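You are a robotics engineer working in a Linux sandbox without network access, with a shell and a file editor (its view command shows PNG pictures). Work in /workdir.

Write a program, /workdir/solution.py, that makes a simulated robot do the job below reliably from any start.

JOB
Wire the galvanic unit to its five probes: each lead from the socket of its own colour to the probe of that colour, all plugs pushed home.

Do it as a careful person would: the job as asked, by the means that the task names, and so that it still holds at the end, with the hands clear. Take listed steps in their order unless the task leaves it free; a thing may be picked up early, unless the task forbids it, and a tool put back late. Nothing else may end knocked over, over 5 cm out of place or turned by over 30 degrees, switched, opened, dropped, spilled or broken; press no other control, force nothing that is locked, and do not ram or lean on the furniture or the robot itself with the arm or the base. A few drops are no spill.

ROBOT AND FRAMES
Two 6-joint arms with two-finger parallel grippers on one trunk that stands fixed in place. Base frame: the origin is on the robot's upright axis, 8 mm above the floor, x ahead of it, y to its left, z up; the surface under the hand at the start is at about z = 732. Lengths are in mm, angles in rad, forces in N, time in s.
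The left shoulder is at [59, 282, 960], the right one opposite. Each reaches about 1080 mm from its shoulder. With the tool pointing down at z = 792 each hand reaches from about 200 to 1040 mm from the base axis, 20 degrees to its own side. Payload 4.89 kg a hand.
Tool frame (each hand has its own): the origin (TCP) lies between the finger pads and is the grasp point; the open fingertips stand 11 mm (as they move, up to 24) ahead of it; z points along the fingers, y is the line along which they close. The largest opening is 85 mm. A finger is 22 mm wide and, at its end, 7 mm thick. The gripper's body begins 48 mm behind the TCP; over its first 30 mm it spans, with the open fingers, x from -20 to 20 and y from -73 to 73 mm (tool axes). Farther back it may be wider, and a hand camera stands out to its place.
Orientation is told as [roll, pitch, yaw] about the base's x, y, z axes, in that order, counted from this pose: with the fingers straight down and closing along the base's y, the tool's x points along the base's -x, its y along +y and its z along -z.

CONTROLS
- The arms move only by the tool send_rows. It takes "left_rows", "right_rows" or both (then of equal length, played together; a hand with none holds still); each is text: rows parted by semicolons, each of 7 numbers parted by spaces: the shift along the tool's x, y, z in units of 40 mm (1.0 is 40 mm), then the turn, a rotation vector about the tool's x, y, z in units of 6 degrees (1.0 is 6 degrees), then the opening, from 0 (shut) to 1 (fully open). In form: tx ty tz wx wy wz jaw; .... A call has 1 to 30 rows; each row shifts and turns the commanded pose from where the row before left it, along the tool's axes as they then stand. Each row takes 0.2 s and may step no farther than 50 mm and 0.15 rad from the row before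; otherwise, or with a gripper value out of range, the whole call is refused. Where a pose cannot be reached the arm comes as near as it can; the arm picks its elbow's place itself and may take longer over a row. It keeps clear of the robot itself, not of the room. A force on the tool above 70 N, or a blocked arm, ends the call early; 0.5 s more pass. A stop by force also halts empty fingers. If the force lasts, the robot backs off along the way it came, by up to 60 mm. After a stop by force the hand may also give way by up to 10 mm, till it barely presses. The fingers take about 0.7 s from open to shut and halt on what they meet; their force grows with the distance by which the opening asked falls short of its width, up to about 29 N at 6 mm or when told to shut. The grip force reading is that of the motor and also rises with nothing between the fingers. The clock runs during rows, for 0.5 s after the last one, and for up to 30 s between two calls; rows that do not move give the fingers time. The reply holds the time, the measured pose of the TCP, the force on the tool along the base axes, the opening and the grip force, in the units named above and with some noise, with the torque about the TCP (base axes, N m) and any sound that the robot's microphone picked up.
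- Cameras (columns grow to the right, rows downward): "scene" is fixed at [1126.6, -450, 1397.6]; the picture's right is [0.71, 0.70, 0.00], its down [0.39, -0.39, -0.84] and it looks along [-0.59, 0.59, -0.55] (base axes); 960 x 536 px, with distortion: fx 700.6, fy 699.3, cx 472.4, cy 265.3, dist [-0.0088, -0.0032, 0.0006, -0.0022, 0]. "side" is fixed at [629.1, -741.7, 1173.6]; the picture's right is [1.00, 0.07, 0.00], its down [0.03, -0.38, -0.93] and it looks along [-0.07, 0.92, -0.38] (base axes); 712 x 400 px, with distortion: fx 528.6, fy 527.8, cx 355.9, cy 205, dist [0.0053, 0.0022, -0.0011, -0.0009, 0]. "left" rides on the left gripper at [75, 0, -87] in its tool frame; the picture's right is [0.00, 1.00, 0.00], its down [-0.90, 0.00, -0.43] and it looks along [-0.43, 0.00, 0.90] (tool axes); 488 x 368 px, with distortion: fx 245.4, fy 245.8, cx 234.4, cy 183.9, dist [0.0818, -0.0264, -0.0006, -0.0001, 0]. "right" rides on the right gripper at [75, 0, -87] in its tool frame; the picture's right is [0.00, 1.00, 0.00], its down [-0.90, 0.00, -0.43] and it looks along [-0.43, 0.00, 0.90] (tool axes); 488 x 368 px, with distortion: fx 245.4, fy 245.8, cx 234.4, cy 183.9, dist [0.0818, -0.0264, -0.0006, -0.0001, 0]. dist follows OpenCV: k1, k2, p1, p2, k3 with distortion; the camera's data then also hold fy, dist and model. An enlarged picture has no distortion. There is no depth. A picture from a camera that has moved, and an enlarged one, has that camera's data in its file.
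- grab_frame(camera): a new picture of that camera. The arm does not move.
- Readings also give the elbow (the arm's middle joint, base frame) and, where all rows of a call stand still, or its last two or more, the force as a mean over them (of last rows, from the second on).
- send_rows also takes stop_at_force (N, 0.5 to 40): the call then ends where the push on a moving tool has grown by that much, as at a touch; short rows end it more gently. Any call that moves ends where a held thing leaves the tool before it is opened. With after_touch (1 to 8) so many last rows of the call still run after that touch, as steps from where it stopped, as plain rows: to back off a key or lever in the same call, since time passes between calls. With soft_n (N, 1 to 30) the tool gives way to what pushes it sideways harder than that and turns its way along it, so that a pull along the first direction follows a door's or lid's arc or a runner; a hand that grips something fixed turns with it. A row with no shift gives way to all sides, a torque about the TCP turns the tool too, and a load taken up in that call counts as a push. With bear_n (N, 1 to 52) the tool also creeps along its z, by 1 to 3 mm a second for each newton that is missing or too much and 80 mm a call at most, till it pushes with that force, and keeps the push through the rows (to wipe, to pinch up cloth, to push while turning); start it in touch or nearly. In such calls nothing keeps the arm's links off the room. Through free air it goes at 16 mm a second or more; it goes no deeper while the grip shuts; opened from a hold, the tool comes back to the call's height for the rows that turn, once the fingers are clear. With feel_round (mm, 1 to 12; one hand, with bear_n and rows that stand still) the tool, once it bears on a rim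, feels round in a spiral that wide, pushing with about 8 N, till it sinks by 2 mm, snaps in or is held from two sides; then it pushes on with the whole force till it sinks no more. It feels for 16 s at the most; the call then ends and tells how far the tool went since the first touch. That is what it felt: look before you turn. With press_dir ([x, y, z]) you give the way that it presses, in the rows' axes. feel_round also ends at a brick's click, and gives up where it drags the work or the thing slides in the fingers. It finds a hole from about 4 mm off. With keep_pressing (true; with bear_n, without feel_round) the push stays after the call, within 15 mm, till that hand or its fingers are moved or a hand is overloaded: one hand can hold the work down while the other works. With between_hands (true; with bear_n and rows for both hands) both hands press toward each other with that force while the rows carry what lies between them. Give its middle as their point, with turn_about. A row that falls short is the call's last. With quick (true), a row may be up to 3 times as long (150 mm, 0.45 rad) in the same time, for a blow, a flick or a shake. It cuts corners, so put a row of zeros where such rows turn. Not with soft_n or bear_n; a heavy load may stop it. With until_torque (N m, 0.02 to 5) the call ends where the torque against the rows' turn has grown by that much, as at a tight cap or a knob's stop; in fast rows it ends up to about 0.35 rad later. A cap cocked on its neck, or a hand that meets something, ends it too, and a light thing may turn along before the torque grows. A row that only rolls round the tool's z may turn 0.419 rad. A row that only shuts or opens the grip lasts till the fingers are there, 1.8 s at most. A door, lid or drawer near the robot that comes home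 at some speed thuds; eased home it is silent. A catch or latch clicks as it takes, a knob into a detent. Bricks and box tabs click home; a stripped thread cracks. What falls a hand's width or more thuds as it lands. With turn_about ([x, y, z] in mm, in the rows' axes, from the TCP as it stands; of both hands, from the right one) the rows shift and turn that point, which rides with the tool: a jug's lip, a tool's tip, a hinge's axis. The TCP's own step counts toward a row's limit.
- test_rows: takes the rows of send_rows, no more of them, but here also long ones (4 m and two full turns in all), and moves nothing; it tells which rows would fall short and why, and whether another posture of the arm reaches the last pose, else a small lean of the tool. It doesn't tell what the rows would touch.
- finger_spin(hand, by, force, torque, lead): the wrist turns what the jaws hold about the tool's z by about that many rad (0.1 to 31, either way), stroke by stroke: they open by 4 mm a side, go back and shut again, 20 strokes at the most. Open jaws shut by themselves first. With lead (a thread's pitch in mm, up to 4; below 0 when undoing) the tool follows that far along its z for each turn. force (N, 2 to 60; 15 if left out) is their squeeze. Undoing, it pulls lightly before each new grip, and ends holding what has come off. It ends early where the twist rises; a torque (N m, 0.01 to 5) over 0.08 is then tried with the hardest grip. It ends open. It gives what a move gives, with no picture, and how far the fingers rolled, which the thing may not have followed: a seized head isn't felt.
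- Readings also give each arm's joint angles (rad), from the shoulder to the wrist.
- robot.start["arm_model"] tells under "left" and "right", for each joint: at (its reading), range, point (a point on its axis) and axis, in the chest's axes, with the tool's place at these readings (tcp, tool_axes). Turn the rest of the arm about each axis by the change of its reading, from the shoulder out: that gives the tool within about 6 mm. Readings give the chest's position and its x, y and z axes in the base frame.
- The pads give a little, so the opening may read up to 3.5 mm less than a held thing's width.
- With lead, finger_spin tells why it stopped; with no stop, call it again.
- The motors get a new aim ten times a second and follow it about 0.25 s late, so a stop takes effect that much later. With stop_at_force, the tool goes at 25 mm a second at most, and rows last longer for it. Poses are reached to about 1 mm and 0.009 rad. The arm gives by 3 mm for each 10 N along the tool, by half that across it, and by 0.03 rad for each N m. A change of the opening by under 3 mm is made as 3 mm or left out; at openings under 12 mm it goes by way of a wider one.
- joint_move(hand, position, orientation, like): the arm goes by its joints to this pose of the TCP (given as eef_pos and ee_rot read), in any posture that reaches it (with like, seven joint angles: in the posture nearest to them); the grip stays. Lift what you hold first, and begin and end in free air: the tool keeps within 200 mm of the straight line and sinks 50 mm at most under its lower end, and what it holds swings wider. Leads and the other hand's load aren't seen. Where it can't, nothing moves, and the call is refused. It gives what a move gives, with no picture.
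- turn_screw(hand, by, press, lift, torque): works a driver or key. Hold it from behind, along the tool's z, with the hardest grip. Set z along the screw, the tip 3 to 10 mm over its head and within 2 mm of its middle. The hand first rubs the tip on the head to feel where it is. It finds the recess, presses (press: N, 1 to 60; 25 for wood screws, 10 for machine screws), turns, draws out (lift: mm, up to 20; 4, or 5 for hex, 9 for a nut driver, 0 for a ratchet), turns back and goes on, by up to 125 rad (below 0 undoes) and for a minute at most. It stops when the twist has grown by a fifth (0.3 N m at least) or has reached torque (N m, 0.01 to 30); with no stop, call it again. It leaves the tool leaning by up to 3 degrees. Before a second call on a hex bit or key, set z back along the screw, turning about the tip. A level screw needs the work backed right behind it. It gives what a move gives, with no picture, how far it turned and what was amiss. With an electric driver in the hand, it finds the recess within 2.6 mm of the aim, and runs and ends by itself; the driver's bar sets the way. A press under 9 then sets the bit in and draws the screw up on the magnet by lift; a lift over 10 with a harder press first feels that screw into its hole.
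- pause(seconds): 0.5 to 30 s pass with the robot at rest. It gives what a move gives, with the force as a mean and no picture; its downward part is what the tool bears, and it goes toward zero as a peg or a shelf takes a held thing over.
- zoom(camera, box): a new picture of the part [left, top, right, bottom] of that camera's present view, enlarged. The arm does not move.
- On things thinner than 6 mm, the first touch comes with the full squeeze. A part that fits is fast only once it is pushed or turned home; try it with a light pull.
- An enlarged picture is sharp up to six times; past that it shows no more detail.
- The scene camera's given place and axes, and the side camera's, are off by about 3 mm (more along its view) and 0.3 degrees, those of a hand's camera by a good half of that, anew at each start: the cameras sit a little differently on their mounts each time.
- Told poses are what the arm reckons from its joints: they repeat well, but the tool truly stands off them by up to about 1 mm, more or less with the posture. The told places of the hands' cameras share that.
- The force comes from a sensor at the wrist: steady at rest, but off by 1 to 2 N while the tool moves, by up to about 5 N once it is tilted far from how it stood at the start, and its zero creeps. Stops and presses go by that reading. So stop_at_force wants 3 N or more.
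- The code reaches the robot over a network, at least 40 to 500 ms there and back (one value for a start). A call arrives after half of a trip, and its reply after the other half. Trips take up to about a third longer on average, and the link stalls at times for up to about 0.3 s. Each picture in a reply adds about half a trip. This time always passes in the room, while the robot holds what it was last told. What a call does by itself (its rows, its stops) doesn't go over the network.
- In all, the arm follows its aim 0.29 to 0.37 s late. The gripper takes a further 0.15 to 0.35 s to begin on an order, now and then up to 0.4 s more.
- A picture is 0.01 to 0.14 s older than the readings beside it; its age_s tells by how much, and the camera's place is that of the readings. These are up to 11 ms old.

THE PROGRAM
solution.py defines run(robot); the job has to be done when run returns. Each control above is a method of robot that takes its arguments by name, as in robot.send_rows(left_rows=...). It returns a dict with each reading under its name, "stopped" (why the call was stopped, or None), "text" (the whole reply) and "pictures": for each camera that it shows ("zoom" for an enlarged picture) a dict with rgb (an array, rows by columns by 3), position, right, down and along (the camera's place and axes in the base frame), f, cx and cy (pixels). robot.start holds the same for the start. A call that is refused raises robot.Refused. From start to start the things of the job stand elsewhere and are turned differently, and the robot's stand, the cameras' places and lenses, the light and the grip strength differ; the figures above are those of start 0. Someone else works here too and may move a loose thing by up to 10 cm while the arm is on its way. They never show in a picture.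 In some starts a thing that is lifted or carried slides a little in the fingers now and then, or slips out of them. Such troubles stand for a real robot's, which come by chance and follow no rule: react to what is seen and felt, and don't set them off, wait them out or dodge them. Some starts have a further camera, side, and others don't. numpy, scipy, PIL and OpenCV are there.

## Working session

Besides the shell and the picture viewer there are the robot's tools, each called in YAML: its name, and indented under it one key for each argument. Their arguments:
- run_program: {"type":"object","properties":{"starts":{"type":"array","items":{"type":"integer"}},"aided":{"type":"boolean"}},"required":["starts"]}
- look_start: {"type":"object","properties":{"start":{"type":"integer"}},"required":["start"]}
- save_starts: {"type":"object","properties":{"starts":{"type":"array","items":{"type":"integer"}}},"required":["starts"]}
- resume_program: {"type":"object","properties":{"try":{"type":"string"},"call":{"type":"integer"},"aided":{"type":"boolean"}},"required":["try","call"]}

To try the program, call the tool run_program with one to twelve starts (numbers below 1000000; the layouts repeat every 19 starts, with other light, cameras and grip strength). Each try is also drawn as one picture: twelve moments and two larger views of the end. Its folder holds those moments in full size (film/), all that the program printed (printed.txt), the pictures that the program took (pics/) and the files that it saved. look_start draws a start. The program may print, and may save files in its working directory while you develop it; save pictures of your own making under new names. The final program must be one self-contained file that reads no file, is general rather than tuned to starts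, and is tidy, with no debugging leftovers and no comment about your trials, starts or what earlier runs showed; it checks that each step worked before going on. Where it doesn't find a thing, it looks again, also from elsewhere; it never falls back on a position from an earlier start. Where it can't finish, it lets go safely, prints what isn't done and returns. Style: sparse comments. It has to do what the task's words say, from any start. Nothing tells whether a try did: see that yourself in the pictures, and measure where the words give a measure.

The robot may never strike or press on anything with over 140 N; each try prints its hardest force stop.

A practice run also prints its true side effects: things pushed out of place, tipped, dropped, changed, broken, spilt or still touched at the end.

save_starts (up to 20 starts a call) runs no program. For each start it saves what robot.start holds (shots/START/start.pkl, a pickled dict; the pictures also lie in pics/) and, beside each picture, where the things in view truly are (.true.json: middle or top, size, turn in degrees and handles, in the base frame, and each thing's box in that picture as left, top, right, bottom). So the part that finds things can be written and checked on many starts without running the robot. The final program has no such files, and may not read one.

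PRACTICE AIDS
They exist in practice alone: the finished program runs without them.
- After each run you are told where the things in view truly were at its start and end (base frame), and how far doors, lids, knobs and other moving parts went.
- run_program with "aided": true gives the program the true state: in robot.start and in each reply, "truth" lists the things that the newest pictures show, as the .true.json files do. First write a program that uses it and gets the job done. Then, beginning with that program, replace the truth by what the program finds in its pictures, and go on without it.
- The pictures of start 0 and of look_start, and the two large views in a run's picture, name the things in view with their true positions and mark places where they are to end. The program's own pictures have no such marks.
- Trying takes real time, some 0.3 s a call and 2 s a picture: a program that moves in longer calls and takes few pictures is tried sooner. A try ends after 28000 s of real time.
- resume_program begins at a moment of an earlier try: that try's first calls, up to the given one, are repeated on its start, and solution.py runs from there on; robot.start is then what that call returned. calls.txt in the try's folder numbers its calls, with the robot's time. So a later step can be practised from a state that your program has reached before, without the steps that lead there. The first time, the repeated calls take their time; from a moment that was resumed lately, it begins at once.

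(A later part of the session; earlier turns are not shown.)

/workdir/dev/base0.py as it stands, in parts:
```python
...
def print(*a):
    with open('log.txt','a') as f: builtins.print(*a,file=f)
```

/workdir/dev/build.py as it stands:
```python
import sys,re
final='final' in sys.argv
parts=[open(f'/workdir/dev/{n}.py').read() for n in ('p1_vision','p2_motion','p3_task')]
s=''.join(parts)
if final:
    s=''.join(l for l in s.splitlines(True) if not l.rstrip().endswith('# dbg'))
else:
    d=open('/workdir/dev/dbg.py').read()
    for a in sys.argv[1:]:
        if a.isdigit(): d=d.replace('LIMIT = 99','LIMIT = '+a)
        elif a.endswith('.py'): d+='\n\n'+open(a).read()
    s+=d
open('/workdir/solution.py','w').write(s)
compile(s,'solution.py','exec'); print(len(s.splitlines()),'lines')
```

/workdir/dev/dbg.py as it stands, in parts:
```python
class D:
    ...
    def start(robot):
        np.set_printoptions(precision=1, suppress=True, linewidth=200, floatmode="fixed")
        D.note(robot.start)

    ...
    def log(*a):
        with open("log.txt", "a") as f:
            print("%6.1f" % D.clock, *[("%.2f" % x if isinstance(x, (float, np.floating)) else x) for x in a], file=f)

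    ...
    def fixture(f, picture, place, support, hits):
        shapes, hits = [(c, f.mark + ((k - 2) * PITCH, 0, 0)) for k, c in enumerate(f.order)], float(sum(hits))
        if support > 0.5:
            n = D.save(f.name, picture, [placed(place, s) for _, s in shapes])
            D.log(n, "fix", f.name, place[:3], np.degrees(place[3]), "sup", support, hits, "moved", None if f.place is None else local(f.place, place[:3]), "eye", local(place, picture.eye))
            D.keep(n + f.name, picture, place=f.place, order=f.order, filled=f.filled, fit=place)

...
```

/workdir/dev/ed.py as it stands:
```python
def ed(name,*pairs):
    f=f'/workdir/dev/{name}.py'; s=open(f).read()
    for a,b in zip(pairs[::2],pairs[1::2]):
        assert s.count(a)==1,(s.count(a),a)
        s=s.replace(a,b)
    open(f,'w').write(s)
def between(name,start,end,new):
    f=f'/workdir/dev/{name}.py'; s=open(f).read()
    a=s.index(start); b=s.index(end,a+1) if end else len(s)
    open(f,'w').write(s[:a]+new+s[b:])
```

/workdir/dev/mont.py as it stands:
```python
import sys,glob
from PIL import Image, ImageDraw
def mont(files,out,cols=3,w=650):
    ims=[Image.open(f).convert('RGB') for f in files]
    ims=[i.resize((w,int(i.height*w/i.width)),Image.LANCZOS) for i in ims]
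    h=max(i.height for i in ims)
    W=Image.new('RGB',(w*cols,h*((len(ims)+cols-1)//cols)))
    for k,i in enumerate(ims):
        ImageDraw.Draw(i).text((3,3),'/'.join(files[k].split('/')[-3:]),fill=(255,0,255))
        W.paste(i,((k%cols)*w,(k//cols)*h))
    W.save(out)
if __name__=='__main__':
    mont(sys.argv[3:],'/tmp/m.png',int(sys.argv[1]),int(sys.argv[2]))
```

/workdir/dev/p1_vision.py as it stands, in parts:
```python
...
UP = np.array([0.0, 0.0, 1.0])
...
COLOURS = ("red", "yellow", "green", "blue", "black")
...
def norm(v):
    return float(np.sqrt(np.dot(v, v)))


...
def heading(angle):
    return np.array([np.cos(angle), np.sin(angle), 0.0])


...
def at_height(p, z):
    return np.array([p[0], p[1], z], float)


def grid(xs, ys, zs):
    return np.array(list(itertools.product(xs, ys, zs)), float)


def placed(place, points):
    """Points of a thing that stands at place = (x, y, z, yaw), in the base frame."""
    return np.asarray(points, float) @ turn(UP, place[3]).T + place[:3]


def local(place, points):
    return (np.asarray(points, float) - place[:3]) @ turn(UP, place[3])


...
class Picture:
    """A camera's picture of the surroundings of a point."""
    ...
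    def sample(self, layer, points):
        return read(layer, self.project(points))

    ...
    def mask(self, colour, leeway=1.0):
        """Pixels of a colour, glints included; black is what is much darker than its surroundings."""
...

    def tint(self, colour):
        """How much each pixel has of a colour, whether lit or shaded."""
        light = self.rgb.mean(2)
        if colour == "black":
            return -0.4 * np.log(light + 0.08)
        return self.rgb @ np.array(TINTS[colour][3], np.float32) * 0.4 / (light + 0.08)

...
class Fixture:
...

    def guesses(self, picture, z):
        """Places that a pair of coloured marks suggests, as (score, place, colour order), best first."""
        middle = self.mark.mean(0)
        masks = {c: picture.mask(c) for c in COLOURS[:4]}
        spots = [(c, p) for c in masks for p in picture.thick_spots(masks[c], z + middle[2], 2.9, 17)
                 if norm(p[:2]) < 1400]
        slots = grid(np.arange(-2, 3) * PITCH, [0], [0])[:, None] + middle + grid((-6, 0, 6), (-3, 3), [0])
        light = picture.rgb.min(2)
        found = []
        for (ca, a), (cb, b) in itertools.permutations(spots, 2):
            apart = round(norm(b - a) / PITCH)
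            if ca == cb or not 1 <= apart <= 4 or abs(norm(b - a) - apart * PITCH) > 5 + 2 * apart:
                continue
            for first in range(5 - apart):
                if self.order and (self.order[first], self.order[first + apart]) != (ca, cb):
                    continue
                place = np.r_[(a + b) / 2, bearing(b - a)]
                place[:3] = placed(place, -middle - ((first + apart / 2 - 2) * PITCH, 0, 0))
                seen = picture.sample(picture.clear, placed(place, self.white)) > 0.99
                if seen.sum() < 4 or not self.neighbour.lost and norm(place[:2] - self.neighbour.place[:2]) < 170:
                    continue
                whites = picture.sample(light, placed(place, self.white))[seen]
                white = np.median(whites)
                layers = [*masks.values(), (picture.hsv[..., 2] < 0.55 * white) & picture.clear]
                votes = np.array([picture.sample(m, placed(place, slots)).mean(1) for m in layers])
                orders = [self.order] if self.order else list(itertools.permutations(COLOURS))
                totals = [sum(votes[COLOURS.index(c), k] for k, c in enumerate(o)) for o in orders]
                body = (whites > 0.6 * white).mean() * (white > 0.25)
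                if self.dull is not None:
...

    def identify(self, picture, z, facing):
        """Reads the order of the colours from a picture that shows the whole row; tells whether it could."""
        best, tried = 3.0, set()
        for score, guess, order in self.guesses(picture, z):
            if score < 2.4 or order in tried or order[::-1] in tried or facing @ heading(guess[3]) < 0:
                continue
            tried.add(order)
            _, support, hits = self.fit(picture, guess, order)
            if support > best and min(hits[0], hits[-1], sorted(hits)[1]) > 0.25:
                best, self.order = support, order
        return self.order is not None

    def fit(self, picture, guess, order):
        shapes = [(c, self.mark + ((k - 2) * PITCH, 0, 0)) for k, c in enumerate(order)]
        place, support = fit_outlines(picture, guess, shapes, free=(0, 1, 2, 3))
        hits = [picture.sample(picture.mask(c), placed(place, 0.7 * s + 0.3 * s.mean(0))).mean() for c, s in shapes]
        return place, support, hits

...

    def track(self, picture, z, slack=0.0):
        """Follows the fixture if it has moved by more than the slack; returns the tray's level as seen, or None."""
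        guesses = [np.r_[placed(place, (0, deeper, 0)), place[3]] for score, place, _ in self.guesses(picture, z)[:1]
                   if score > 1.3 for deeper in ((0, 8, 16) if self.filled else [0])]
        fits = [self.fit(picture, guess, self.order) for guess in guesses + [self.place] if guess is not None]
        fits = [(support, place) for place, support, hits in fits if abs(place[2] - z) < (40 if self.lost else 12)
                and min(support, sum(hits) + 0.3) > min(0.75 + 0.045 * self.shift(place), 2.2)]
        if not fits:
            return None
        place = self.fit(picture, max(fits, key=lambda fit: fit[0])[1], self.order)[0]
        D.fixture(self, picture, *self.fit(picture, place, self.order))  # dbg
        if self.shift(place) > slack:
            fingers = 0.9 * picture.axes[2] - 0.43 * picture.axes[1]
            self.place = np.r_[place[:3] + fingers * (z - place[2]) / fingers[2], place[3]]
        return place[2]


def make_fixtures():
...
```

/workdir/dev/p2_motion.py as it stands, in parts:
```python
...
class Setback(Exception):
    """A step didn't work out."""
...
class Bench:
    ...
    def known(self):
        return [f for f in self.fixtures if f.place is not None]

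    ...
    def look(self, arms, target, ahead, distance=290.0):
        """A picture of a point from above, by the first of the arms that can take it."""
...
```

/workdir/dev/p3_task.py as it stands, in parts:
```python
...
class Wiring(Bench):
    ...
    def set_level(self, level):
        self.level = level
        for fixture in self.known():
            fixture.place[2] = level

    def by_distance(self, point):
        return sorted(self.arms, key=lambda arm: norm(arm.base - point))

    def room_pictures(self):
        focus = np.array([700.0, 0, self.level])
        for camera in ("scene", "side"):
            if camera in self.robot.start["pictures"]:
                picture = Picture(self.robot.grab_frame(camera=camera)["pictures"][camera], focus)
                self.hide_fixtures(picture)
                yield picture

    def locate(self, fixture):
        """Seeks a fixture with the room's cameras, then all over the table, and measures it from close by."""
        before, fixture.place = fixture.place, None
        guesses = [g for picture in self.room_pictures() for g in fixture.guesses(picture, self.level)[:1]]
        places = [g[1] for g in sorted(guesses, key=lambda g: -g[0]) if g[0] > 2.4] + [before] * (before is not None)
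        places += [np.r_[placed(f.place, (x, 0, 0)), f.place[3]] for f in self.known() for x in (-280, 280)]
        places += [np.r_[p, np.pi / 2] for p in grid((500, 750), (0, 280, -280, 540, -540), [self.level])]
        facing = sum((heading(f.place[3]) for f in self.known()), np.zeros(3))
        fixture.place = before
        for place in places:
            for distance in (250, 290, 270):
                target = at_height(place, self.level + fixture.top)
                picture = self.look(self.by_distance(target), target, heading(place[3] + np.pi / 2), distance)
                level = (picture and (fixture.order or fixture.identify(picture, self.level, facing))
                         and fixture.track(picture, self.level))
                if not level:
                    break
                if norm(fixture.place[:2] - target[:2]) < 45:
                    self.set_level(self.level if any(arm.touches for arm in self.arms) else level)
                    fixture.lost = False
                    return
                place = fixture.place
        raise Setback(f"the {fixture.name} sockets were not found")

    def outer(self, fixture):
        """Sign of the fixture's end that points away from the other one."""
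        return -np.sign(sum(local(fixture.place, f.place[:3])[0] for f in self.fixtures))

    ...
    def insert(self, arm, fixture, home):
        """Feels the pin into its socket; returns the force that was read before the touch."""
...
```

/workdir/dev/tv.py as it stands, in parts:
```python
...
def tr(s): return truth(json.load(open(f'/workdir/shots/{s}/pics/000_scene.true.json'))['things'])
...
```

View /tmp/m.png

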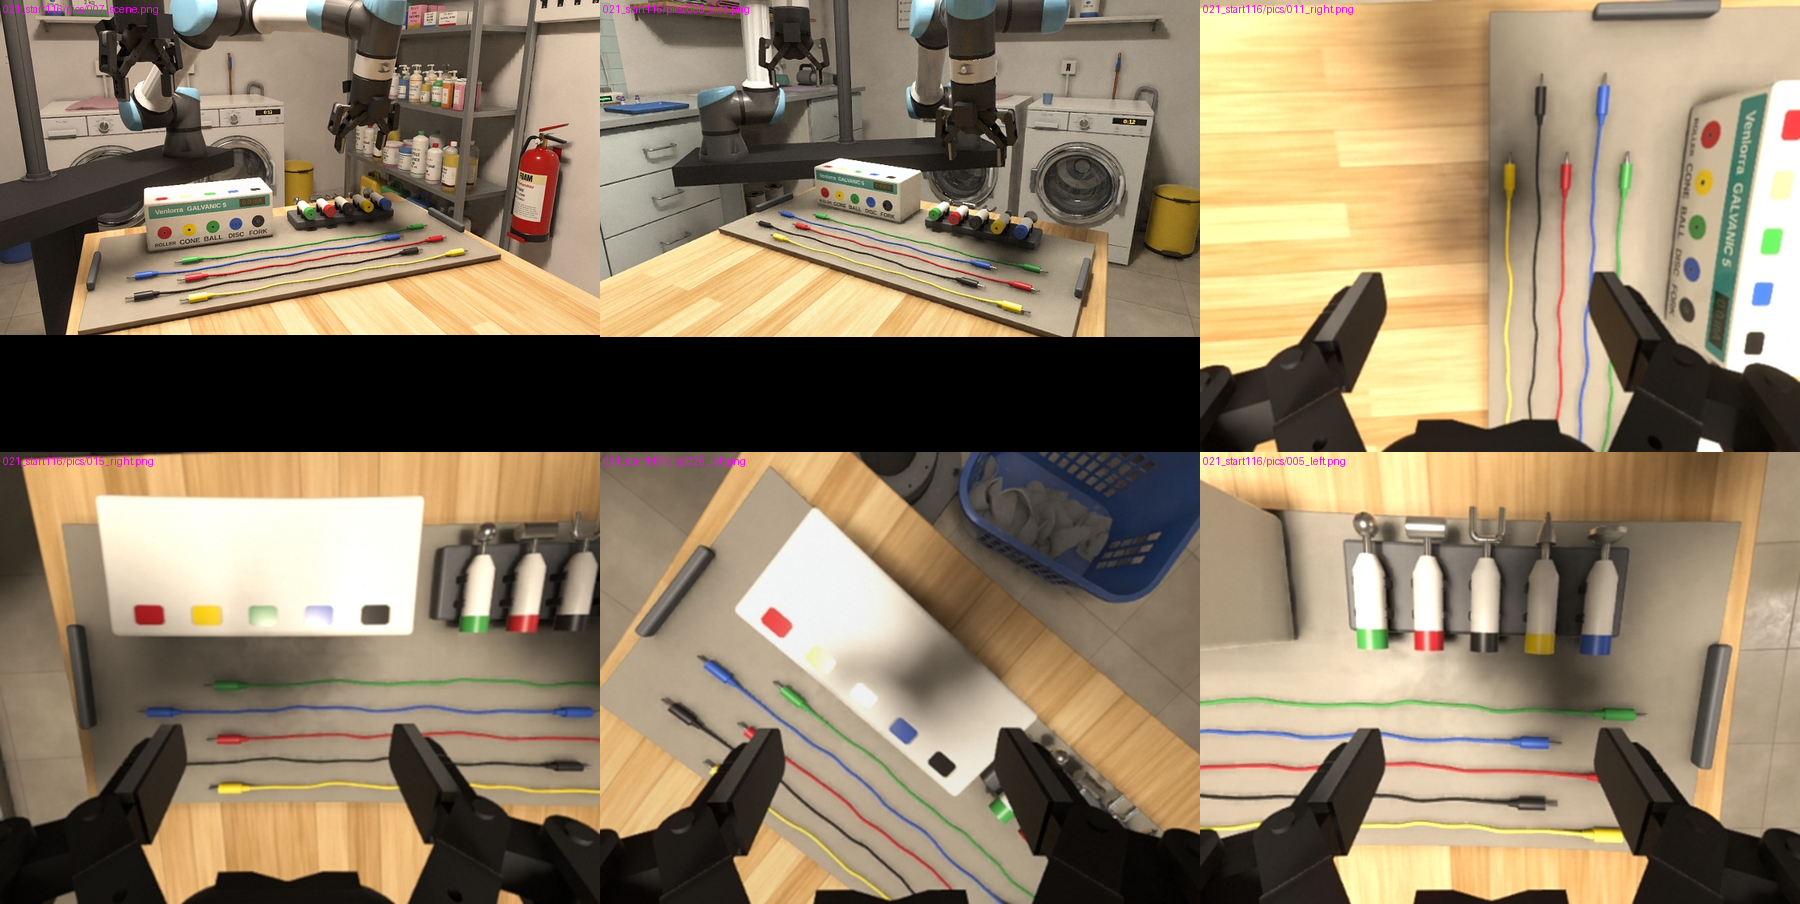

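```bash
cd /workdir; cat dev/tv.py; cat > /tmp/t5.py <<'E'
import sys,json,glob; sys.path.insert(0,'/workdir/dev')
from tplan import *
from PIL import Image
np.set_printoptions(precision=2,suppress=True)
D.log=lambda *a:None; D.fixture=lambda *a:None
def load(f,focus):
    d=json.load(open(f[:-3]+'json')); d['rgb']=np.array(Image.open(f).convert('RGB')); return Picture(d,focus)
box,hol=make_fixtures(); hol.place=np.array([765.5,188.4,758.6,np.radians(48.15)]); hol.lost=False
true=np.r_[placed(hol.place,(-300,1,0)),hol.place[3]]
if __name__=='__main__':
 for n in ('007_scene','008_side','011_right','015_right','026_left','044_left'):
    p=load('/workdir/runs/021_start116/pics/%s.png'%n,true[:3]+103*UP)
    print(n,[(round(float(g[0]),2),local(true,g[1][:3]).round(),round(np.degrees(g[1][3]-true[3]))) for g in box.guesses(p,758.6)[:2]])
    pl,sup,hits=box.fit(p,true,COLOURS); print('   ',local(true,pl[:3]),sup,np.array(hits))
    pts=placed(pl,grid(np.arange(-2,3)*46,[16.7,40],[103]))
    print(np.array([p.sample(p.hsv[...,k],pts) for k in range(3)]).T.reshape(5,6))
E
python3 /tmp/t5.py; grep -h "fix unit" runs/01[0-9]*/log.txt runs/021*/log.txt | python3 -c "
import sys,re
import numpy as np
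r=[]
for l in sys.stdin:
    e=[float(x) for x in re.findall(r'\[([-\d. ]+)\]',l)[-1].split()]
    if e[2]<230: r.append([float(x) for x in l.split('sup')[1].split()[:2]]+e)
r=np.array(r); print(len(r)); print(r[np.argsort(r[:,1])[:12]])"
```

```text
import sys,json,pickle,time; sys.path.insert(0,'/workdir/dev')
from p1_vision import *
np.set_printoptions(precision=1,suppress=True)
def truth(t):
    pl=np.array([x['centre'] for x in t if 'plug' in x['name']])
    u=unit((pl[1::2]-pl[::2]).mean(0)*[1,1,0]); v=np.cross(UP,u); O=pl.mean(0)+141.9*u+181.1*v-6.3*UP
    return O,u,v,pl
def tr(s): return truth(json.load(open(f'/workdir/shots/{s}/pics/000_scene.true.json'))['things'])
def L(f):
    f=f.replace('.png','').replace('.json','')
    c=json.load(open(f+'.json')); c['rgb']=cv2.imread(f+'.png')[...,::-1]; return c
if __name__=='__main__':
  for s in range(20):
    d=pickle.load(open(f'shots/{s}/start.pkl','rb')); O,u,v,pl=tr(s); t0=time.time(); line=f'{s:2d}'
    for n,c in d['pictures'].items():
        P=Picture(c); line+=' |'+n[:2]
        for F,C in zip(make_fixtures(),(O-300*u-53*v,O-54*v)):
            g=F.guesses(P,750.)
            line+=' %.1f/%-3.0f'%(g[0][0],norm((g[0][1][:3]-C)[:2])) if g else ' -      '
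        ps=[p for col in COLOURS for p in find_plugs(P,P.mask(col,pl.mean(0)),col,O[2])]
        e=[np.linalg.norm(pl-placed(p.place,(-12,0,0)),axis=1).min() for p in ps]
        line+=' p%d+%d'%(sum(x<14 for x in e),sum(x>=14 for x in e))
    print(line,'%.1fs'%(time.time()-t0))
007_scene [(2.63, array([ -48., -216.,    0.]), 90), (2.52, array([ -47., -262.,    0.]), 90)]
    [  2.15  23.74 -11.13] 4.41 [0.73 0.   0.82 0.39 0.04]
[[  3.61   0.7    0.85  28.61   0.02   1.  ]
 [ 57.04   0.22   0.99  30.87   0.01   1.  ]
 [109.05   0.45   0.89  48.88   0.01   1.  ]
 [223.04   0.44   0.88  34.35   0.01   1.  ]
 [ 27.3    0.25   0.42  26.09   0.01   1.  ]]
008_side [(2.22, array([ 187., -150.,    0.]), 3), (2.22, array([ 351., -182.,    0.]), -225)]
    [2.48 3.2  0.7 ] 4.18 [0.21 0.   0.11 0.12 0.  ]
[[  6.81   0.47   0.74  79.64   0.02   1.  ]
 [ 63.31   0.25   0.99 169.04   0.01   0.99]
 [112.99   0.32   0.84 176.62   0.01   1.  ]
 [221.14   0.37   0.84 182.43   0.     1.  ]
 [ 36.16   0.17   0.38 171.86   0.02   1.  ]]
011_right [(3.83, array([ 1., -1.,  0.]), 0), (3.83, array([ 1., -1.,  0.]), 0)]
    [ 1.56  5.45 -6.69] 3.55 [0.71 0.   1.   1.   0.97]
[[358.48   0.73   1.     0.     0.     0.  ]
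 [ 59.85   0.25   1.     0.     0.     0.  ]
 [116.29   0.58   0.98   0.     0.     0.  ]
 [218.58   0.64   1.    93.42   0.     1.  ]
 [ 30.82   0.29   0.29 158.63   0.     1.  ]]
015_right [(3.0, array([0., 1., 0.]), 0), (2.42, array([-74., -72.,   0.]), 62)]
    [-1.12  0.4  -5.38] 3.85 [1.   1.   0.04 0.   1.  ]
[[358.73   0.83   0.63  34.66   0.18   0.93]
 [ 48.39   0.87   0.98  48.7    0.12   1.  ]
 [ 78.3    0.19   0.91  40.32   0.15   1.  ]
 [257.76   0.07   0.99  59.78   0.06   1.  ]
 [ 29.91   0.21   0.35  59.59   0.01   1.  ]]
026_left [(2.67, array([ 1., 34.,  0.]), -180), (2.56, array([1., 1., 0.]), 0)]
    [ 0.98  0.83 -0.07] 3.24 [1.   0.   0.   0.98 1.  ]
[[  0.83   0.67   0.94 177.89   0.     0.96]
 [ 61.43   0.14   0.95  54.93   0.05   0.95]
 [194.15   0.01   0.95  34.     0.18   0.69]
 [228.2    0.46   0.61  34.12   0.19   0.6 ]
 [ 26.76   0.27   0.19  37.02   0.14   0.89]]
044_left [(1.49, array([ 337., -180.,   -0.]), -51), (1.15, array([ 366., -169.,   -0.]), 90)]
    [ 0.25  6.54 -8.  ] 1.0 [0. 0. 0. 0. 1.]
[[  0.     0.     0.     0.     0.     0.  ]
 [  0.     0.     0.     0.     0.     0.  ]
 [  0.     0.     0.     0.     0.     0.  ]
 [  0.     0.     0.     0.     0.     0.  ]
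 [ 31.5    0.25   0.29 293.49   0.     1.  ]]
406
[[  1.53   1.    90.8   21.1  197.4 ]
 [  1.75   1.   105.5   21.8  198.2 ]
 [  1.72   1.   107.    22.3  199.9 ]
 [  1.42   1.07  91.4   20.6  196.7 ]
 [  1.64   1.13 101.1   22.4  193.7 ]
 [  1.8    1.18  39.8   32.3  175.7 ]
 [  1.8    1.21  40.1   32.1  175.5 ]
 [  1.79   1.25  40.7   32.5  176.5 ]
 [  1.75   1.25  40.8   33.5  175.5 ]
 [  1.77   1.25  40.9   32.6  176.  ]
 [  1.89   1.25 101.1   21.6  193.8 ]
 [  1.91   1.33 102.2   21.1  196.7 ]]
```

```bash
cd /workdir; cat > dev/tguess.py <<'E'
import sys,json,glob,os; sys.path.insert(0,'/workdir/dev')
from tplan import *
D.log=lambda *a:None; D.fixture=lambda *a:None
res={}
for s in sorted(int(x) for x in os.listdir('/workdir/shots')):
    d=pickle.load(open(f'/workdir/shots/{s}/start.pkl','rb')); O,u,v,pl=tr(s)
    for cam in ('scene','side'):
        if cam not in d['pictures']: continue
        p=Picture(d['pictures'][cam],np.array([700.,0,750]))
        for f,c in zip(make_fixtures(),(O-300*u-53*v,O-54*v)):
            g=f.guesses(p,750.)[:1]
            k='none' if not g or g[0][0]<2.4 else 'good' if norm((g[0][1][:3]-c)[:2])<60 and heading(g[0][1][3])@u>0.9 else 'near' if norm((g[0][1][:3]-c)[:2])<170 and heading(g[0][1][3])@u>0.9 else 'wrong'
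            res.setdefault((f.name,cam,k),[]).append(s)
for k in sorted(res): print(k,len(res[k]),res[k] if k[2]!='good' else '')
E
time python3 dev/tguess.py; cd dev; cat > /tmp/e.py <<'E'
from ed import *
ed('p1_vision',
'''    def tint(self, colour):
''','''    def marks(self, colour):
        """Pixels of a colour, with those that glare has made pale."""
        return self.mask(colour) | self.mask(colour, 2.7) & (self.hsv[..., 2] > 0.85)

    def tint(self, colour):
''',
'masks = {c: picture.mask(c) for c in COLOURS[:4]}','masks = {c: picture.marks(c) for c in COLOURS[:4]}',
'hits = [picture.sample(picture.mask(c), placed','hits = [picture.sample(picture.marks(c), placed',
'''        fits = [(support, place) for place, support, hits in fits if abs(place[2] - z) < (40 if self.lost else 12)
                and min(support, sum(hits) + 0.3) > min(0.75 + 0.045 * self.shift(place), 2.2)]
''','''        fits = [(support, place) for place, support, hits in fits
                if abs(place[2] - z) < (40 if self.lost else 12) and self.credible(place, support, hits)]
''',
'''    def track(self, picture''','''    def credible(self, place, support, hits):
        """The farther a fit lies from the known place, the more edges and colour it needs."""
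        shift = self.shift(place)
        return min(support, sum(hits) + (1.0 if shift < 4 else 0.3)) > min(0.75 + 0.045 * shift, 2.2)

    def track(self, picture''')
between('p3_task','        for place in places:\n            for distance in (250','    def outer(','''        for place in places:
            for distance, out in ((250, 0), (290, 0), (280, 90), (280, -70), (270, 40)):
                target, inward = at_height(place, self.level + fixture.top), heading(place[3] + np.pi / 2)
                picture = self.look(self.by_distance(target), target - out * inward, inward, distance)
                level = (picture and (fixture.order or fixture.identify(picture, self.level, facing))
                         and fixture.track(picture, self.level))
                if level and norm(fixture.place[:2] - target[:2]) < 45:
                    self.set_level(self.level if any(arm.touches for arm in self.arms) else level)
                    fixture.lost = False
                    return
                hints = [fixture.place] if level else fixture.hints(picture, self.level, facing) if picture else []
                if not hints:
                    break
                place = hints[0]
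        raise Setback(f"the {fixture.name} sockets were not found")

''')
ed('p3_task','''        guesses = [g for picture in self.room_pictures() for g in fixture.guesses(picture, self.level)[:1]]
        places = [g[1] for g in sorted(guesses, key=lambda g: -g[0]) if g[0] > 2.4] + [before] * (before is not None)
''','''        facing = sum((heading(f.place[3]) for f in self.known()), np.zeros(3))
        guesses = [g for picture in self.room_pictures() for g in fixture.guesses(picture, self.level)[:1]]
        places = [g[1] for g in sorted(guesses, key=lambda g: -g[0]) if g[0] > 2.4] + [before] * (before is not None)
''','''        facing = sum((heading(f.place[3]) for f in self.known()), np.zeros(3))
        fixture.place = before
''','''        fixture.place = before
''')
# facing belongs in guesses
ed('p3_task','''        facing = sum((heading(f.place[3]) for f in self.known()), np.zeros(3))
''','','fixture.identify(picture, self.level, facing)','fixture.identify(picture, self.level)',
'''                picture = self.look(self.by_distance(target), target - out * inward, inward, distance)
                level = (picture and (fixture.order or fixture.identify(picture, self.level))
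                         and fixture.track(picture, self.level))
''','''                picture = self.look(self.by_distance(target), target - out * inward, inward, distance)
                if not picture:
                    break
                level = (fixture.order or fixture.identify(picture, self.level)) and fixture.track(picture, self.level)
''',
'hints = [fixture.place] if level else fixture.hints(picture, self.level, facing) if picture else []',
'hints = [fixture.place] if level else [g[1] for g in fixture.guesses(picture, self.level) if g[0] > 1.9]')
ed('p1_vision','def identify(self, picture, z, facing):','def identify(self, picture, z):',
' or order[::-1] in tried or facing @ heading(guess[3]) < 0:',' or order[::-1] in tried:',
'''                if seen.sum() < 4 or not self.neighbour.lost and norm(place[:2] - self.neighbour.place[:2]) < 170:
''','''                if seen.sum() < 4 or not self.may_stand(place):
''',
'''    def guesses(self, picture, z):
''','''    def may_stand(self, place):
        """Whether a place is clear of the other fixture and faces the leads as that one does."""
        other = self.neighbour.place
        return self.neighbour.lost or norm(place[:2] - other[:2]) > 170 and np.cos(place[3] - other[3]) > 0.3

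    def guesses(self, picture, z):
''')
E
PYTHONPATH=. python3 /tmp/e.py; cd ..; python3 dev/build.py; time python3 dev/tguess.py; python3 /tmp/t5.py | grep -A1 "^0"
```

```text
('probe', 'scene', 'good') 80 
('probe', 'side', 'good') 79 
('probe', 'side', 'wrong') 1 [49]
('unit', 'scene', 'good') 44 
('unit', 'scene', 'wrong') 36 [3, 4, 7, 8, 11, 15, 19, 40, 41, 46, 47, 49, 51, 53, 54, 55, 58, 60, 61, 62, 70, 72, 74, 75, 76, 77, 79, 80, 82, 84, 85, 87, 88, 89, 90, 93]
('unit', 'side', 'good') 36 
('unit', 'side', 'wrong') 44 [1, 6, 8, 10, 11, 12, 13, 14, 17, 42, 43, 44, 45, 47, 49, 50, 51, 53, 56, 58, 59, 62, 63, 64, 65, 66, 71, 72, 73, 76, 77, 78, 79, 81, 82, 83, 86, 88, 89, 91, 92, 95, 96, 99]
1616 lines
('probe', 'scene', 'good') 80 
('probe', 'side', 'good') 80 
('unit', 'scene', 'good') 67 
('unit', 'scene', 'wrong') 13 [8, 12, 41, 46, 49, 54, 57, 58, 60, 62, 75, 84, 88]
('unit', 'side', 'good') 52 
('unit', 'side', 'wrong') 28 [8, 10, 12, 42, 43, 45, 47, 49, 50, 51, 53, 63, 64, 65, 71, 72, 73, 76, 77, 79, 81, 82, 83, 86, 88, 89, 95, 96]
007_scene [(2.31, array([ 105., -171.,    0.]), 2), (2.24, array([ 243., -166.,    0.]), 2)]
    [  2.15  23.74 -11.13] 4.41 [0.73 0.41 0.82 1.   0.04]
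--
008_side [(2.71, array([-42.,   4.,   0.]), 0), (2.55, array([4., 4., 0.]), 0)]
    [2.48 3.2  0.7 ] 4.18 [0.21 0.02 0.36 0.74 0.  ]
--
011_right [(5.0, array([ 2., -0.,  0.]), 1), (5.0, array([ 1., -1.,  0.]), 0)]
    [ 1.56  5.45 -6.69] 3.55 [0.71 1.   1.   1.   0.97]
--
015_right [(3.0, array([0., 1., 0.]), 0), (2.42, array([-74., -72.,   0.]), 62)]
    [-1.12  0.4  -5.38] 3.85 [1.   1.   0.04 0.   1.  ]
--
026_left [(2.83, array([1., 1., 0.]), 0), (2.76, array([-2., -0.,  0.]), 1)]
    [ 0.98  0.83 -0.07] 3.24 [1.   0.48 0.   0.98 1.  ]
--
044_left [(1.36, array([ 337., -180.,   -0.]), -51), (1.3, array([ 255., -187.,    0.]), 58)]
    [ 0.25  6.54 -8.  ] 1.0 [0. 0. 0. 0. 1.]
real	1m15.396s
user	1m13.429s
sys	0m0.945s

real	1m22.502s
user	1m22.222s
sys	0m0.815s
```

```bash
cd /workdir; awk '$1>575 && $1<650' runs/021_start111/log.txt | cut -c1-330; echo; awk '$1>555 && $1<640' runs/021_start126/log.txt | cut -c1-300; grep -h "out of reach" runs/021*/log.txt | cut -c1-400
```

```text
 575.6   - l 1 [961.7 109.8 776.4] err [ 0.1 -0.9 -0.7] F [0.2 0.4 0.5] w 23.20 
 577.1   - l 1 [961.7 109.8 776.4] err [ 0.2 -1.0  0.4] F [0.5 0.4 0.9] w 12.20 
 578.9   - l 4 [948.5 104.2 846.4] err [ 0.1 -0.5 -0.0] F [ 0.3  0.8 -0.3] w 12.20 
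 583.3   - l 15 [847.9 151.6 855.7] err [ 0.6 -0.6  0.5] F [-0.1  0.1 -0.5] w 11.80 
 583.3 d047 fix probe [810.6 179.4 751.2] 51.25 sup 4.20 4.91 moved [ 0.3 -0.0  2.6] eye [  9.7  10.6 204.2]
 589.0   - r 18 [761.3 210.5 849.6] err [-2.2  0.8 -0.4] F [-0.7  0.3 -0.4] w 0.00 
 590.3   - r 1 [761.3 210.5 834.6] err [-2.4  0.7 -0.3] F [-0.2  0.2  0.1] w 0.00 
 593.1   - r 11 [761.3 210.5 814.6] err [-2.4  0.7 10.0] F [-0.6  0.1  0.4] w 0.00 STOP
 593.1 press right [-6.5 57.5 75.9] z [ 0.5 -0.5 -0.7] met 0.03
 596.0   - r 10 [761.3 210.5 824.6] err [-3.3  0.5 -0.3] F [-7.8 -6.8 35.1] w 0.00 
 596.0 d048 fix probe [810.6 179.8 751.3] 51.26 sup 4.19 4.90 moved [ 0.5 -0.2  2.7] eye [  8.5  11.3 205.5]
 596.0 NOTE d049 t10 s0.37 [ 0.9  1.0 -3.2] dip-3
 599.9   - r 7 [758.0 211.0 879.3] err [  3.6   0.3 -31.7] F [-1.0  0.2 -0.8] w 0.00 
 604.8   - r 18 [ 446.5 -316.5 1078.6] err [ 0.8 -0.6  1.2] F [0.7 0.9 0.2] w 0.00 
 606.4   - l 2 [847.8 153.4 855.7] err [ 0.1 -0.7  1.0] F [-0.1  0.2  0.1] w 11.80 
 606.4 d050 fix probe [810.7 180.2 751.1] 51.25 sup 4.36 4.81 moved [ 0.6 -0.3  2.5] eye [ 18.2  17.3 200.5]
 612.6   - r 20 [761.9 208.6 849.6] err [0.4 0.2 0.1] F [-0.8  0.3  0.1] w 0.00 
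 613.7   - r 1 [761.9 208.6 834.6] err [ 0.8 -0.2  1.0] F [-0.6  0.5  0.3] w 0.00 
 616.6   - r 11 [761.9 208.6 814.6] err [ 0.5 -0.3 10.0] F [-0.5  0.8  0.5] w 0.00 STOP
 616.6 press right [-7.9 55.6 75.9] z [ 0.6 -0.3 -0.7] met 0.03
 619.5   - r 10 [761.9 208.6 824.6] err [-0.4 -0.4 -0.2] F [-6.9 -6.6 35.7] w 0.00 
 619.5 d051 fix probe [810.6 179.7 750.9] 51.23 sup 4.43 4.79 moved [ 0.0 -0.5  2.2] eye [ 17.4  18.3 201.7]
 619.5 NOTE d052 t6 s0.36 [ 0.4 -0.1 -1.9] dip-0
 619.5 NOTE roll 10 e2.2
 624.4   - l 7 [848.2 152.9 810.7] err [ 0.4  0.1 -0.2] F [-0.2  0.0  0.8] w 0.00 STOP
 624.4 TEXT left stopped in row 7 (left hand): the held thing left the tool; the commanded pose is now the measured one
 624.4 TROUBLE the lead slipped out of the fingers
 626.2   - r 7 [761.5 208.2 879.4] err [  0.3   0.5 -55.0] F [-2.3 -0.1  2.9] w 0.00 STOP
 626.2 TEXT right stopped in row 1 (left hand): the held thing left the tool; the commanded pose is now the measured one
 628.9   - l 4 [860.9 156.5 870.5] err [ 0.8 -0.0 -0.4] F [-0.4  0.3 -0.2] w 0.00 
 628.9 ===== black probe left
 634.0   - l 18 [944.2 115.7 934.9] err [-0.3 -0.7  0.1] F [0.0 0.5 0.7] w 85.10 
 634.0 d054 fix probe [813.4 178.2 751.3] 51.35 sup 1.29 2.00 moved [ 1.0 -3.4  2.6] eye [  75.4 -166.4  287.8]
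 634.0 d055 overview [831.7 176.8 754.5] 133.54 s 1.50
 634.0 crowding 0 at [ 11.4 -18.5   5.9] 82.32
 640.0   - r 18 [ 446.5 -316.5 1078.6] err [2.2 0.8 1.8] F [ 1.1  0.5 -0.1] w 0.00 
 644.7   - l 17 [851.6 155.9 833.5] err [ 0.1  0.4 -0.3] F [0.1 0.2 0.4] w 23.20 
 644.7 d056 hover [830.6 177.8 754.5] 133.21 s 1.39
 646.6   - l 2 [848.0 159.4 792.5] err [ 0.1 -0.3  0.3] F [-0.1  0.0  0.9] w 23.20 

 555.3   - r 7 [605.0  14.1 876.3] err [ -0.1   1.2 -21.2] F [-0.2  1.2 -0.6] w 0.00 
 555.3 ===== black unit right
 561.6   - r 14 [913.9 -42.2 931.5] err [-0.6 -0.6  0.5] F [-1.2  0.4 -0.1] w 85.20 
 561.6 d053 fix unit [ 825.2 -108.9  738.4] 140.08 sup 1.20 1.27 moved [ 2.3  6.7 -6.9] eye [ -67.8 -132.3  297.7]
 561.6 d054 overview [1015.7  -56.5  751.1] 318.96 s 1.50
 561.6 crowding 0 at [-110.0 -155.9    5.9] 178.93
 566.5   - l 11 [ 446.4  316.5 1075.2] err [0.1 0.1 0.3] F [-0.7 -0.9  0.5] w 22.80 
 568.5   - r 5 [874.5  43.1 931.5] err [-0.4  0.1 -0.2] F [-0.3 -0.3 -0.1] w 85.20 
 568.5 d055 fix unit [ 825.6 -109.1  739.4] 140.16 sup 1.38 1.33 moved [ 1.9  6.6 -5.9] eye [  17.1 -172.9  297.0]
 571.4   - r 6 [957.8 -38.3 832.8] err [ 0.4 -0.1  0.2] F [-1.2  0.4  0.1] w 22.80 
 571.4 d056 hover [1017.6  -56.3  751.1] 318.87 s 1.50
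 571.4 NOTE fetch right back 14 tilt 30 by [231.4  82.3  -0.0] 0.00
 573.4   - r 2 [981.2 -41.9 793.2] err [-0.6  0.1  0.8] F [-0.8 -0.2  0.1] w 22.80 
 577.6   - r 27 [992.9 -44.2 758.2] err [-0.1  0.0 15.0] F [-1.3 -0.5  1.0] w 22.80 STOP
 577.6 touch right 744.26 level 745.22
 578.6   - r 1 [992.9 -44.2 773.9] err [-0.0 -0.1 -0.7] F [-0.6 -0.6  0.1] w 22.80 
 580.1   - r 1 [992.9 -44.2 773.9] err [-0.3  0.0  1.4] F [-1.2 -0.1  1.1] w 10.80 
 581.9   - r 5 [949.9 -35.6 843.9] err [ 0.0 -0.0 -0.9] F [-1.0 -0.3 -0.5] w 10.80 
 584.7   - r 11 [725.8  48.7 834.2] err [ 0.6  0.3 -0.5] F [-1.0 -0.1 -0.1] w 0.00 STOP
 584.7 TEXT right stopped in row 11 (right hand): the held thing left the tool; the commanded pose is now the measured one
 584.7 TROUBLE the right hand was stopped on its way
 584.7 ===== black unit right
 590.0   - r 8 [941.4 -20.8 915.5] err [-0.2 -0.0 -0.3] F [-1.4 -0.1 -0.5] w 85.20 
 590.0 d058 fix unit [ 827.3 -108.3  738.7] 139.79 sup 1.34 1.42 moved [ 1.1  4.9 -6.5] eye [ -50.3 -146.1  290.3]
 590.0 d059 overview [ 983.1 -239.1  751.1] 230.21 s 1.06
 590.0 crowding 0 at [-202.4    5.0    5.9] 90.18
 592.7   - r 5 [874.5  43.1 931.5] err [0.1 0.3 0.6] F [-1.1 -0.5 -0.3] w 85.20 
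 592.7 d060 fix unit [ 825.6 -109.0  739.0] 140.20 sup 1.36 1.29 moved [ 2.0  6.5 -6.2] eye [  16.8 -172.8  297.1]
 598.8   - r 22 [ 983.1 -239.1  830.7] err [ 0.3  0.5 -0.5] F [-1.3  1.1  0.2] w 23.10 
 598.8 d061 hover [1006.8 -229.1  751.1] 49.47 s 1.35
 605.1   - r 25 [ 988.6 -250.4  830.7] err [0.0 0.1 0.5] F [-0.7  0.9 -0.5] w 23.10 
 605.1 NOTE edges0.45
 605.1 d062 hover
 605.1 TROUBLE the black plug is not where it was seen
 605.1 ===== black unit right
 615.2   - r 30 [ 976.8 -222.3  907.4] err [ 0.5 -0.0  0.2] F [-0.7 -0.4 -0.7] w 84.80 
 618.1   - r 11 [ 973.1 -213.4  931.5] err [ 0.7 -0.5  0.4] F [-1.1  0.1  0.1] w 84.80 
 618.1 d064 overview
 621.0   - r 7 [913.9 -42.2 931.5] err [-0.8  0.2 -0.3] F [-0.8 -0.4 -0.5] w 84.80 
 621.0 d065 fix unit [ 825.6 -108.9  738.9] 140.09 sup 1.34 1.44 moved [ 2.0  6.4 -6.3] eye [ -67.8 -132.6  296.3]
 621.0 d066 overview [771.1 -34.6 751.1] 253.32 s 1.50
 621.0 crowding 0 at [ 91.5 -15.5   5.9] 113.29
 626.8   - r 19 [781.4  -0.0 830.7] err [-0.5 -0.7  0.1] F [-0.7  0.6 -0.3] w 22.80 
 626.8 d067 hover [771.1 -32.7 751.1] 252.38 s 1.26
 628.3   - r 2 [778.7  -8.5 789.1] err [-0.6 -0.5 -0.7] F [-0.2  0.5  0.2] w 22.80 
 631.7   - r 25 [778.2 -10.1 754.1] err [-0.0 -0.5 15.0] F [-0.3  0.3  0.5] w 22.80 STOP
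 631.7 touch right 744.22 level 745.22
 632.6   - r 1 [778.2 -10.1 769.8] err [-0.0 -0.4 -0.7] F [-0.1  0.2 -0.1] w 22.80 
 634.0   - r 1 [778.2 -10.1 769.8] err [ 0.3 -0.3  0.3] F [-0.6  0.3  0.0] w 12.00 
 635.6   - r 4 [780.1  -4.3 839.8] err [-0.3 -0.2 -0.5] F [-0.8  0.4 -1.3] w 12.00 
 739.4 TEXT left left hand out of reach, approached as far as the arm can: row 4 (row 4: joint 3 at its end (1 is at the shoulder); short by 7.0 mm and 0.0 rad)
 698.9 TEXT right right hand out of reach, approached as far as the arm can: row 4 (row 4: joint 3 at its end (1 is at the shoulder); short by 7.0 mm and 0.0 rad)
```

```bash
cd /workdir; cat > dev/tsunk.py <<'E'
import sys,re,numpy as np
np.set_printoptions(precision=1,suppress=True,linewidth=200)
for d in sys.argv[1:]:
    R={'l':[],'r':[]}
    for l in open(d+'/log.txt'):
        if '=====' in l: a=l.split()[4][0]
        elif 'NOTE' in l and 'dip' in l: m=[float(x) for x in re.findall(r'\[([-\d. ]+)\]',l)[0].split()]
        elif 'NOTE roll' in l: R[a].append((m[1],m[2]+float(l.split()[-1][1:])-0.7))
    print(d[14:],*[x for a in R if R[a] for x in (a,'y%.1f'%np.median(np.array(R[a])[:,0]),np.array(R[a])[:,1])])
E
python3 dev/tsunk.py runs/021* runs/019*; awk '$1>215 && $1<229' runs/021_start123/log.txt | cut -c1-200; grep touch runs/021_start123/log.txt | head -8; python3 dev/mont.py 3 600 runs/021_start126/d059*.jpg runs/021_start126/d06[127]*.jpg runs/021_start123/d02[45]*.jpg
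```

```text
111 l y0.6 [-0.9 -0.4 -0.6 -0.4 -1.3 -2. ] r y2.0 [ 0.1  1.5  1.  -0.4  0.1]
112 l y0.1 [-1.2  0.4 -1.6 -1.4 -0.9] r y-0.7 [1.3 1.4 0.3 1.7 0.6]
113 l y-0.1 [-0.5  0.4 -0.3 -1.2 -0.8] r y1.6 [-0.2  1.5  1.1  1.3  0.6]
114 l y-1.1 [ 0.4  0.7  0.8 -0.2  0.1] r y-2.1 [1.8 2.3 1.7 1.2 0.8]
115 l y0.3 [-0.1 -0.3 -0.1 -0.5  0. ] r y0.6 [0.1 0.5 0.6 0.2 0.6]
116
117 l y-0.9 [ 0.9 -0.3  1.3 -0.2  0.6] r y0.9 [-0.5 -0.9  0.1 -0.9  0.1]
118 l y-0.2 [-0.7 -0.2  0.7 -1.2 -0.4] r y-1.9 [ 0.8  1.6  1.2  1.2 -0.1]
122 l y0.1 [ 0.4  0.2 -0.1 -0.2  0. ] r y0.2 [0.  0.7 0.8 0.4 1.3]
123 l y3.6 [-1.2 -0.2 -1.1 -1.6 -0.3] r y2.1 [ 0.7  0.   1.6  0.5 -1.5]
125 l y-2.1 [ 0.4  0.7 -0.7 -1.2  0.5] r y-1.4 [ 0.9  1.4  0.   0.7 -0.5]
126 l y-0.1 [0.3 0.3 0.  0.  0. ] r y0.0 [ 0.5 -0.4 -1.5 -1.5 -1.6]
101 l y1.2 [-0.6 -0.5 -0.8 -1.2 -0.9] r y-0.6 [-0.1  0.6  0.9  1.4  0.6]
102 l y-0.6 [-0.8  0.2 -0.8 -1.1] r y-0.1 [0.4 1.2 0. ]
103 l y-0.5 [-1.1 -0.1 -0.7 -0.6 -1. ] r y-1.6 [1.3 1.4 1.3 0.2 1.4]
104 l y-0.8 [-0.4 -1.  -0.4 -1.1] r y-0.8 [-0.3  0.2  0.5]
105 l y1.9 [-1.1 -0.2 -1.  -1.5] r y0.1 [-0.2  0.8  1.2]
106 l y-0.3 [ 1.1  0.8  0.5  0.1 -0.4  0.2] r y-1.6 [1.5 1.4 0.9 0.2 0.6]
107 l y0.6 [ 0.5  0.5  0.7  1.7 -2.3] r y-0.6 [ 0.4  0.  -0.1  0.1  0.9]
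108 l y0.0 [ 0.2 -0.2  1.2  0.   0.4] r y-0.5 [-0.3  1.5 -0.2  1.2  0.2]
109 l y-0.8 [ 2.  -0.1  0.5  1.4]
110
 219.2   - r 12 [ 657.4 -111.2  940.5] err [ 0.3 -0.3  0.4] F [-0.2  0.3  1.2] w 85.10 
 219.2 d023 fix unit [588.4  -7.5 754.8] 41.36 sup 2.97 3.00 moved [-1.1  3.5  0.5] eye [ -65.8 -123.6  290.5]
 219.2 d024 overview [ 629.5 -102.7  760.1] 215.98 s 1.41
 219.2 crowding 0 at [-33.1 -95.1   5.9] 174.62
 222.1   - r 5 [652.9 -85.7 839.1] err [ 0.5 -0.1  0.4] F [-0.6 -0.1  0.5] w 23.60 
 222.1 d025 hover [ 629.8 -103.6  760.1] 216.06 s 1.50
 223.4   - r 2 [650.2 -88.7 798.1] err [-0.4  0.2  0.6] F [-0.4 -0.1  0.6] w 23.60 
 225.6   - r 25 [648.9 -89.7 763.1] err [-0.9  0.9 20.8] F [-0.7  0.3  1.5] w 23.60 STOP
 225.6 touch right 759.02 level 754.22
 226.5   - r 1 [648.9 -89.7 784.6] err [0.3 0.2 0.1] F [-1.3  0.4  2.1] w 23.60 
 226.5 TROUBLE the blue plug does not lie free on the tray
 228.1   - r 4 [653.1 -86.6 844.6] err [ 0.5 -0.1  0.3] F [-0.5  0.0 -0.2] w 23.60 
 228.1 ===== blue unit right
  26.9 touch right 754.13 level 754.80
  96.2 touch left 754.42 level 754.13
 167.7 touch left 754.22 level 754.27
 225.6 touch right 759.02 level 754.22
 243.4 touch right 754.20 level 754.22
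 265.8 touch right 753.82 level 754.22
 328.8 touch right 754.12 level 754.17
 391.2 touch left 754.32 level 754.13
```

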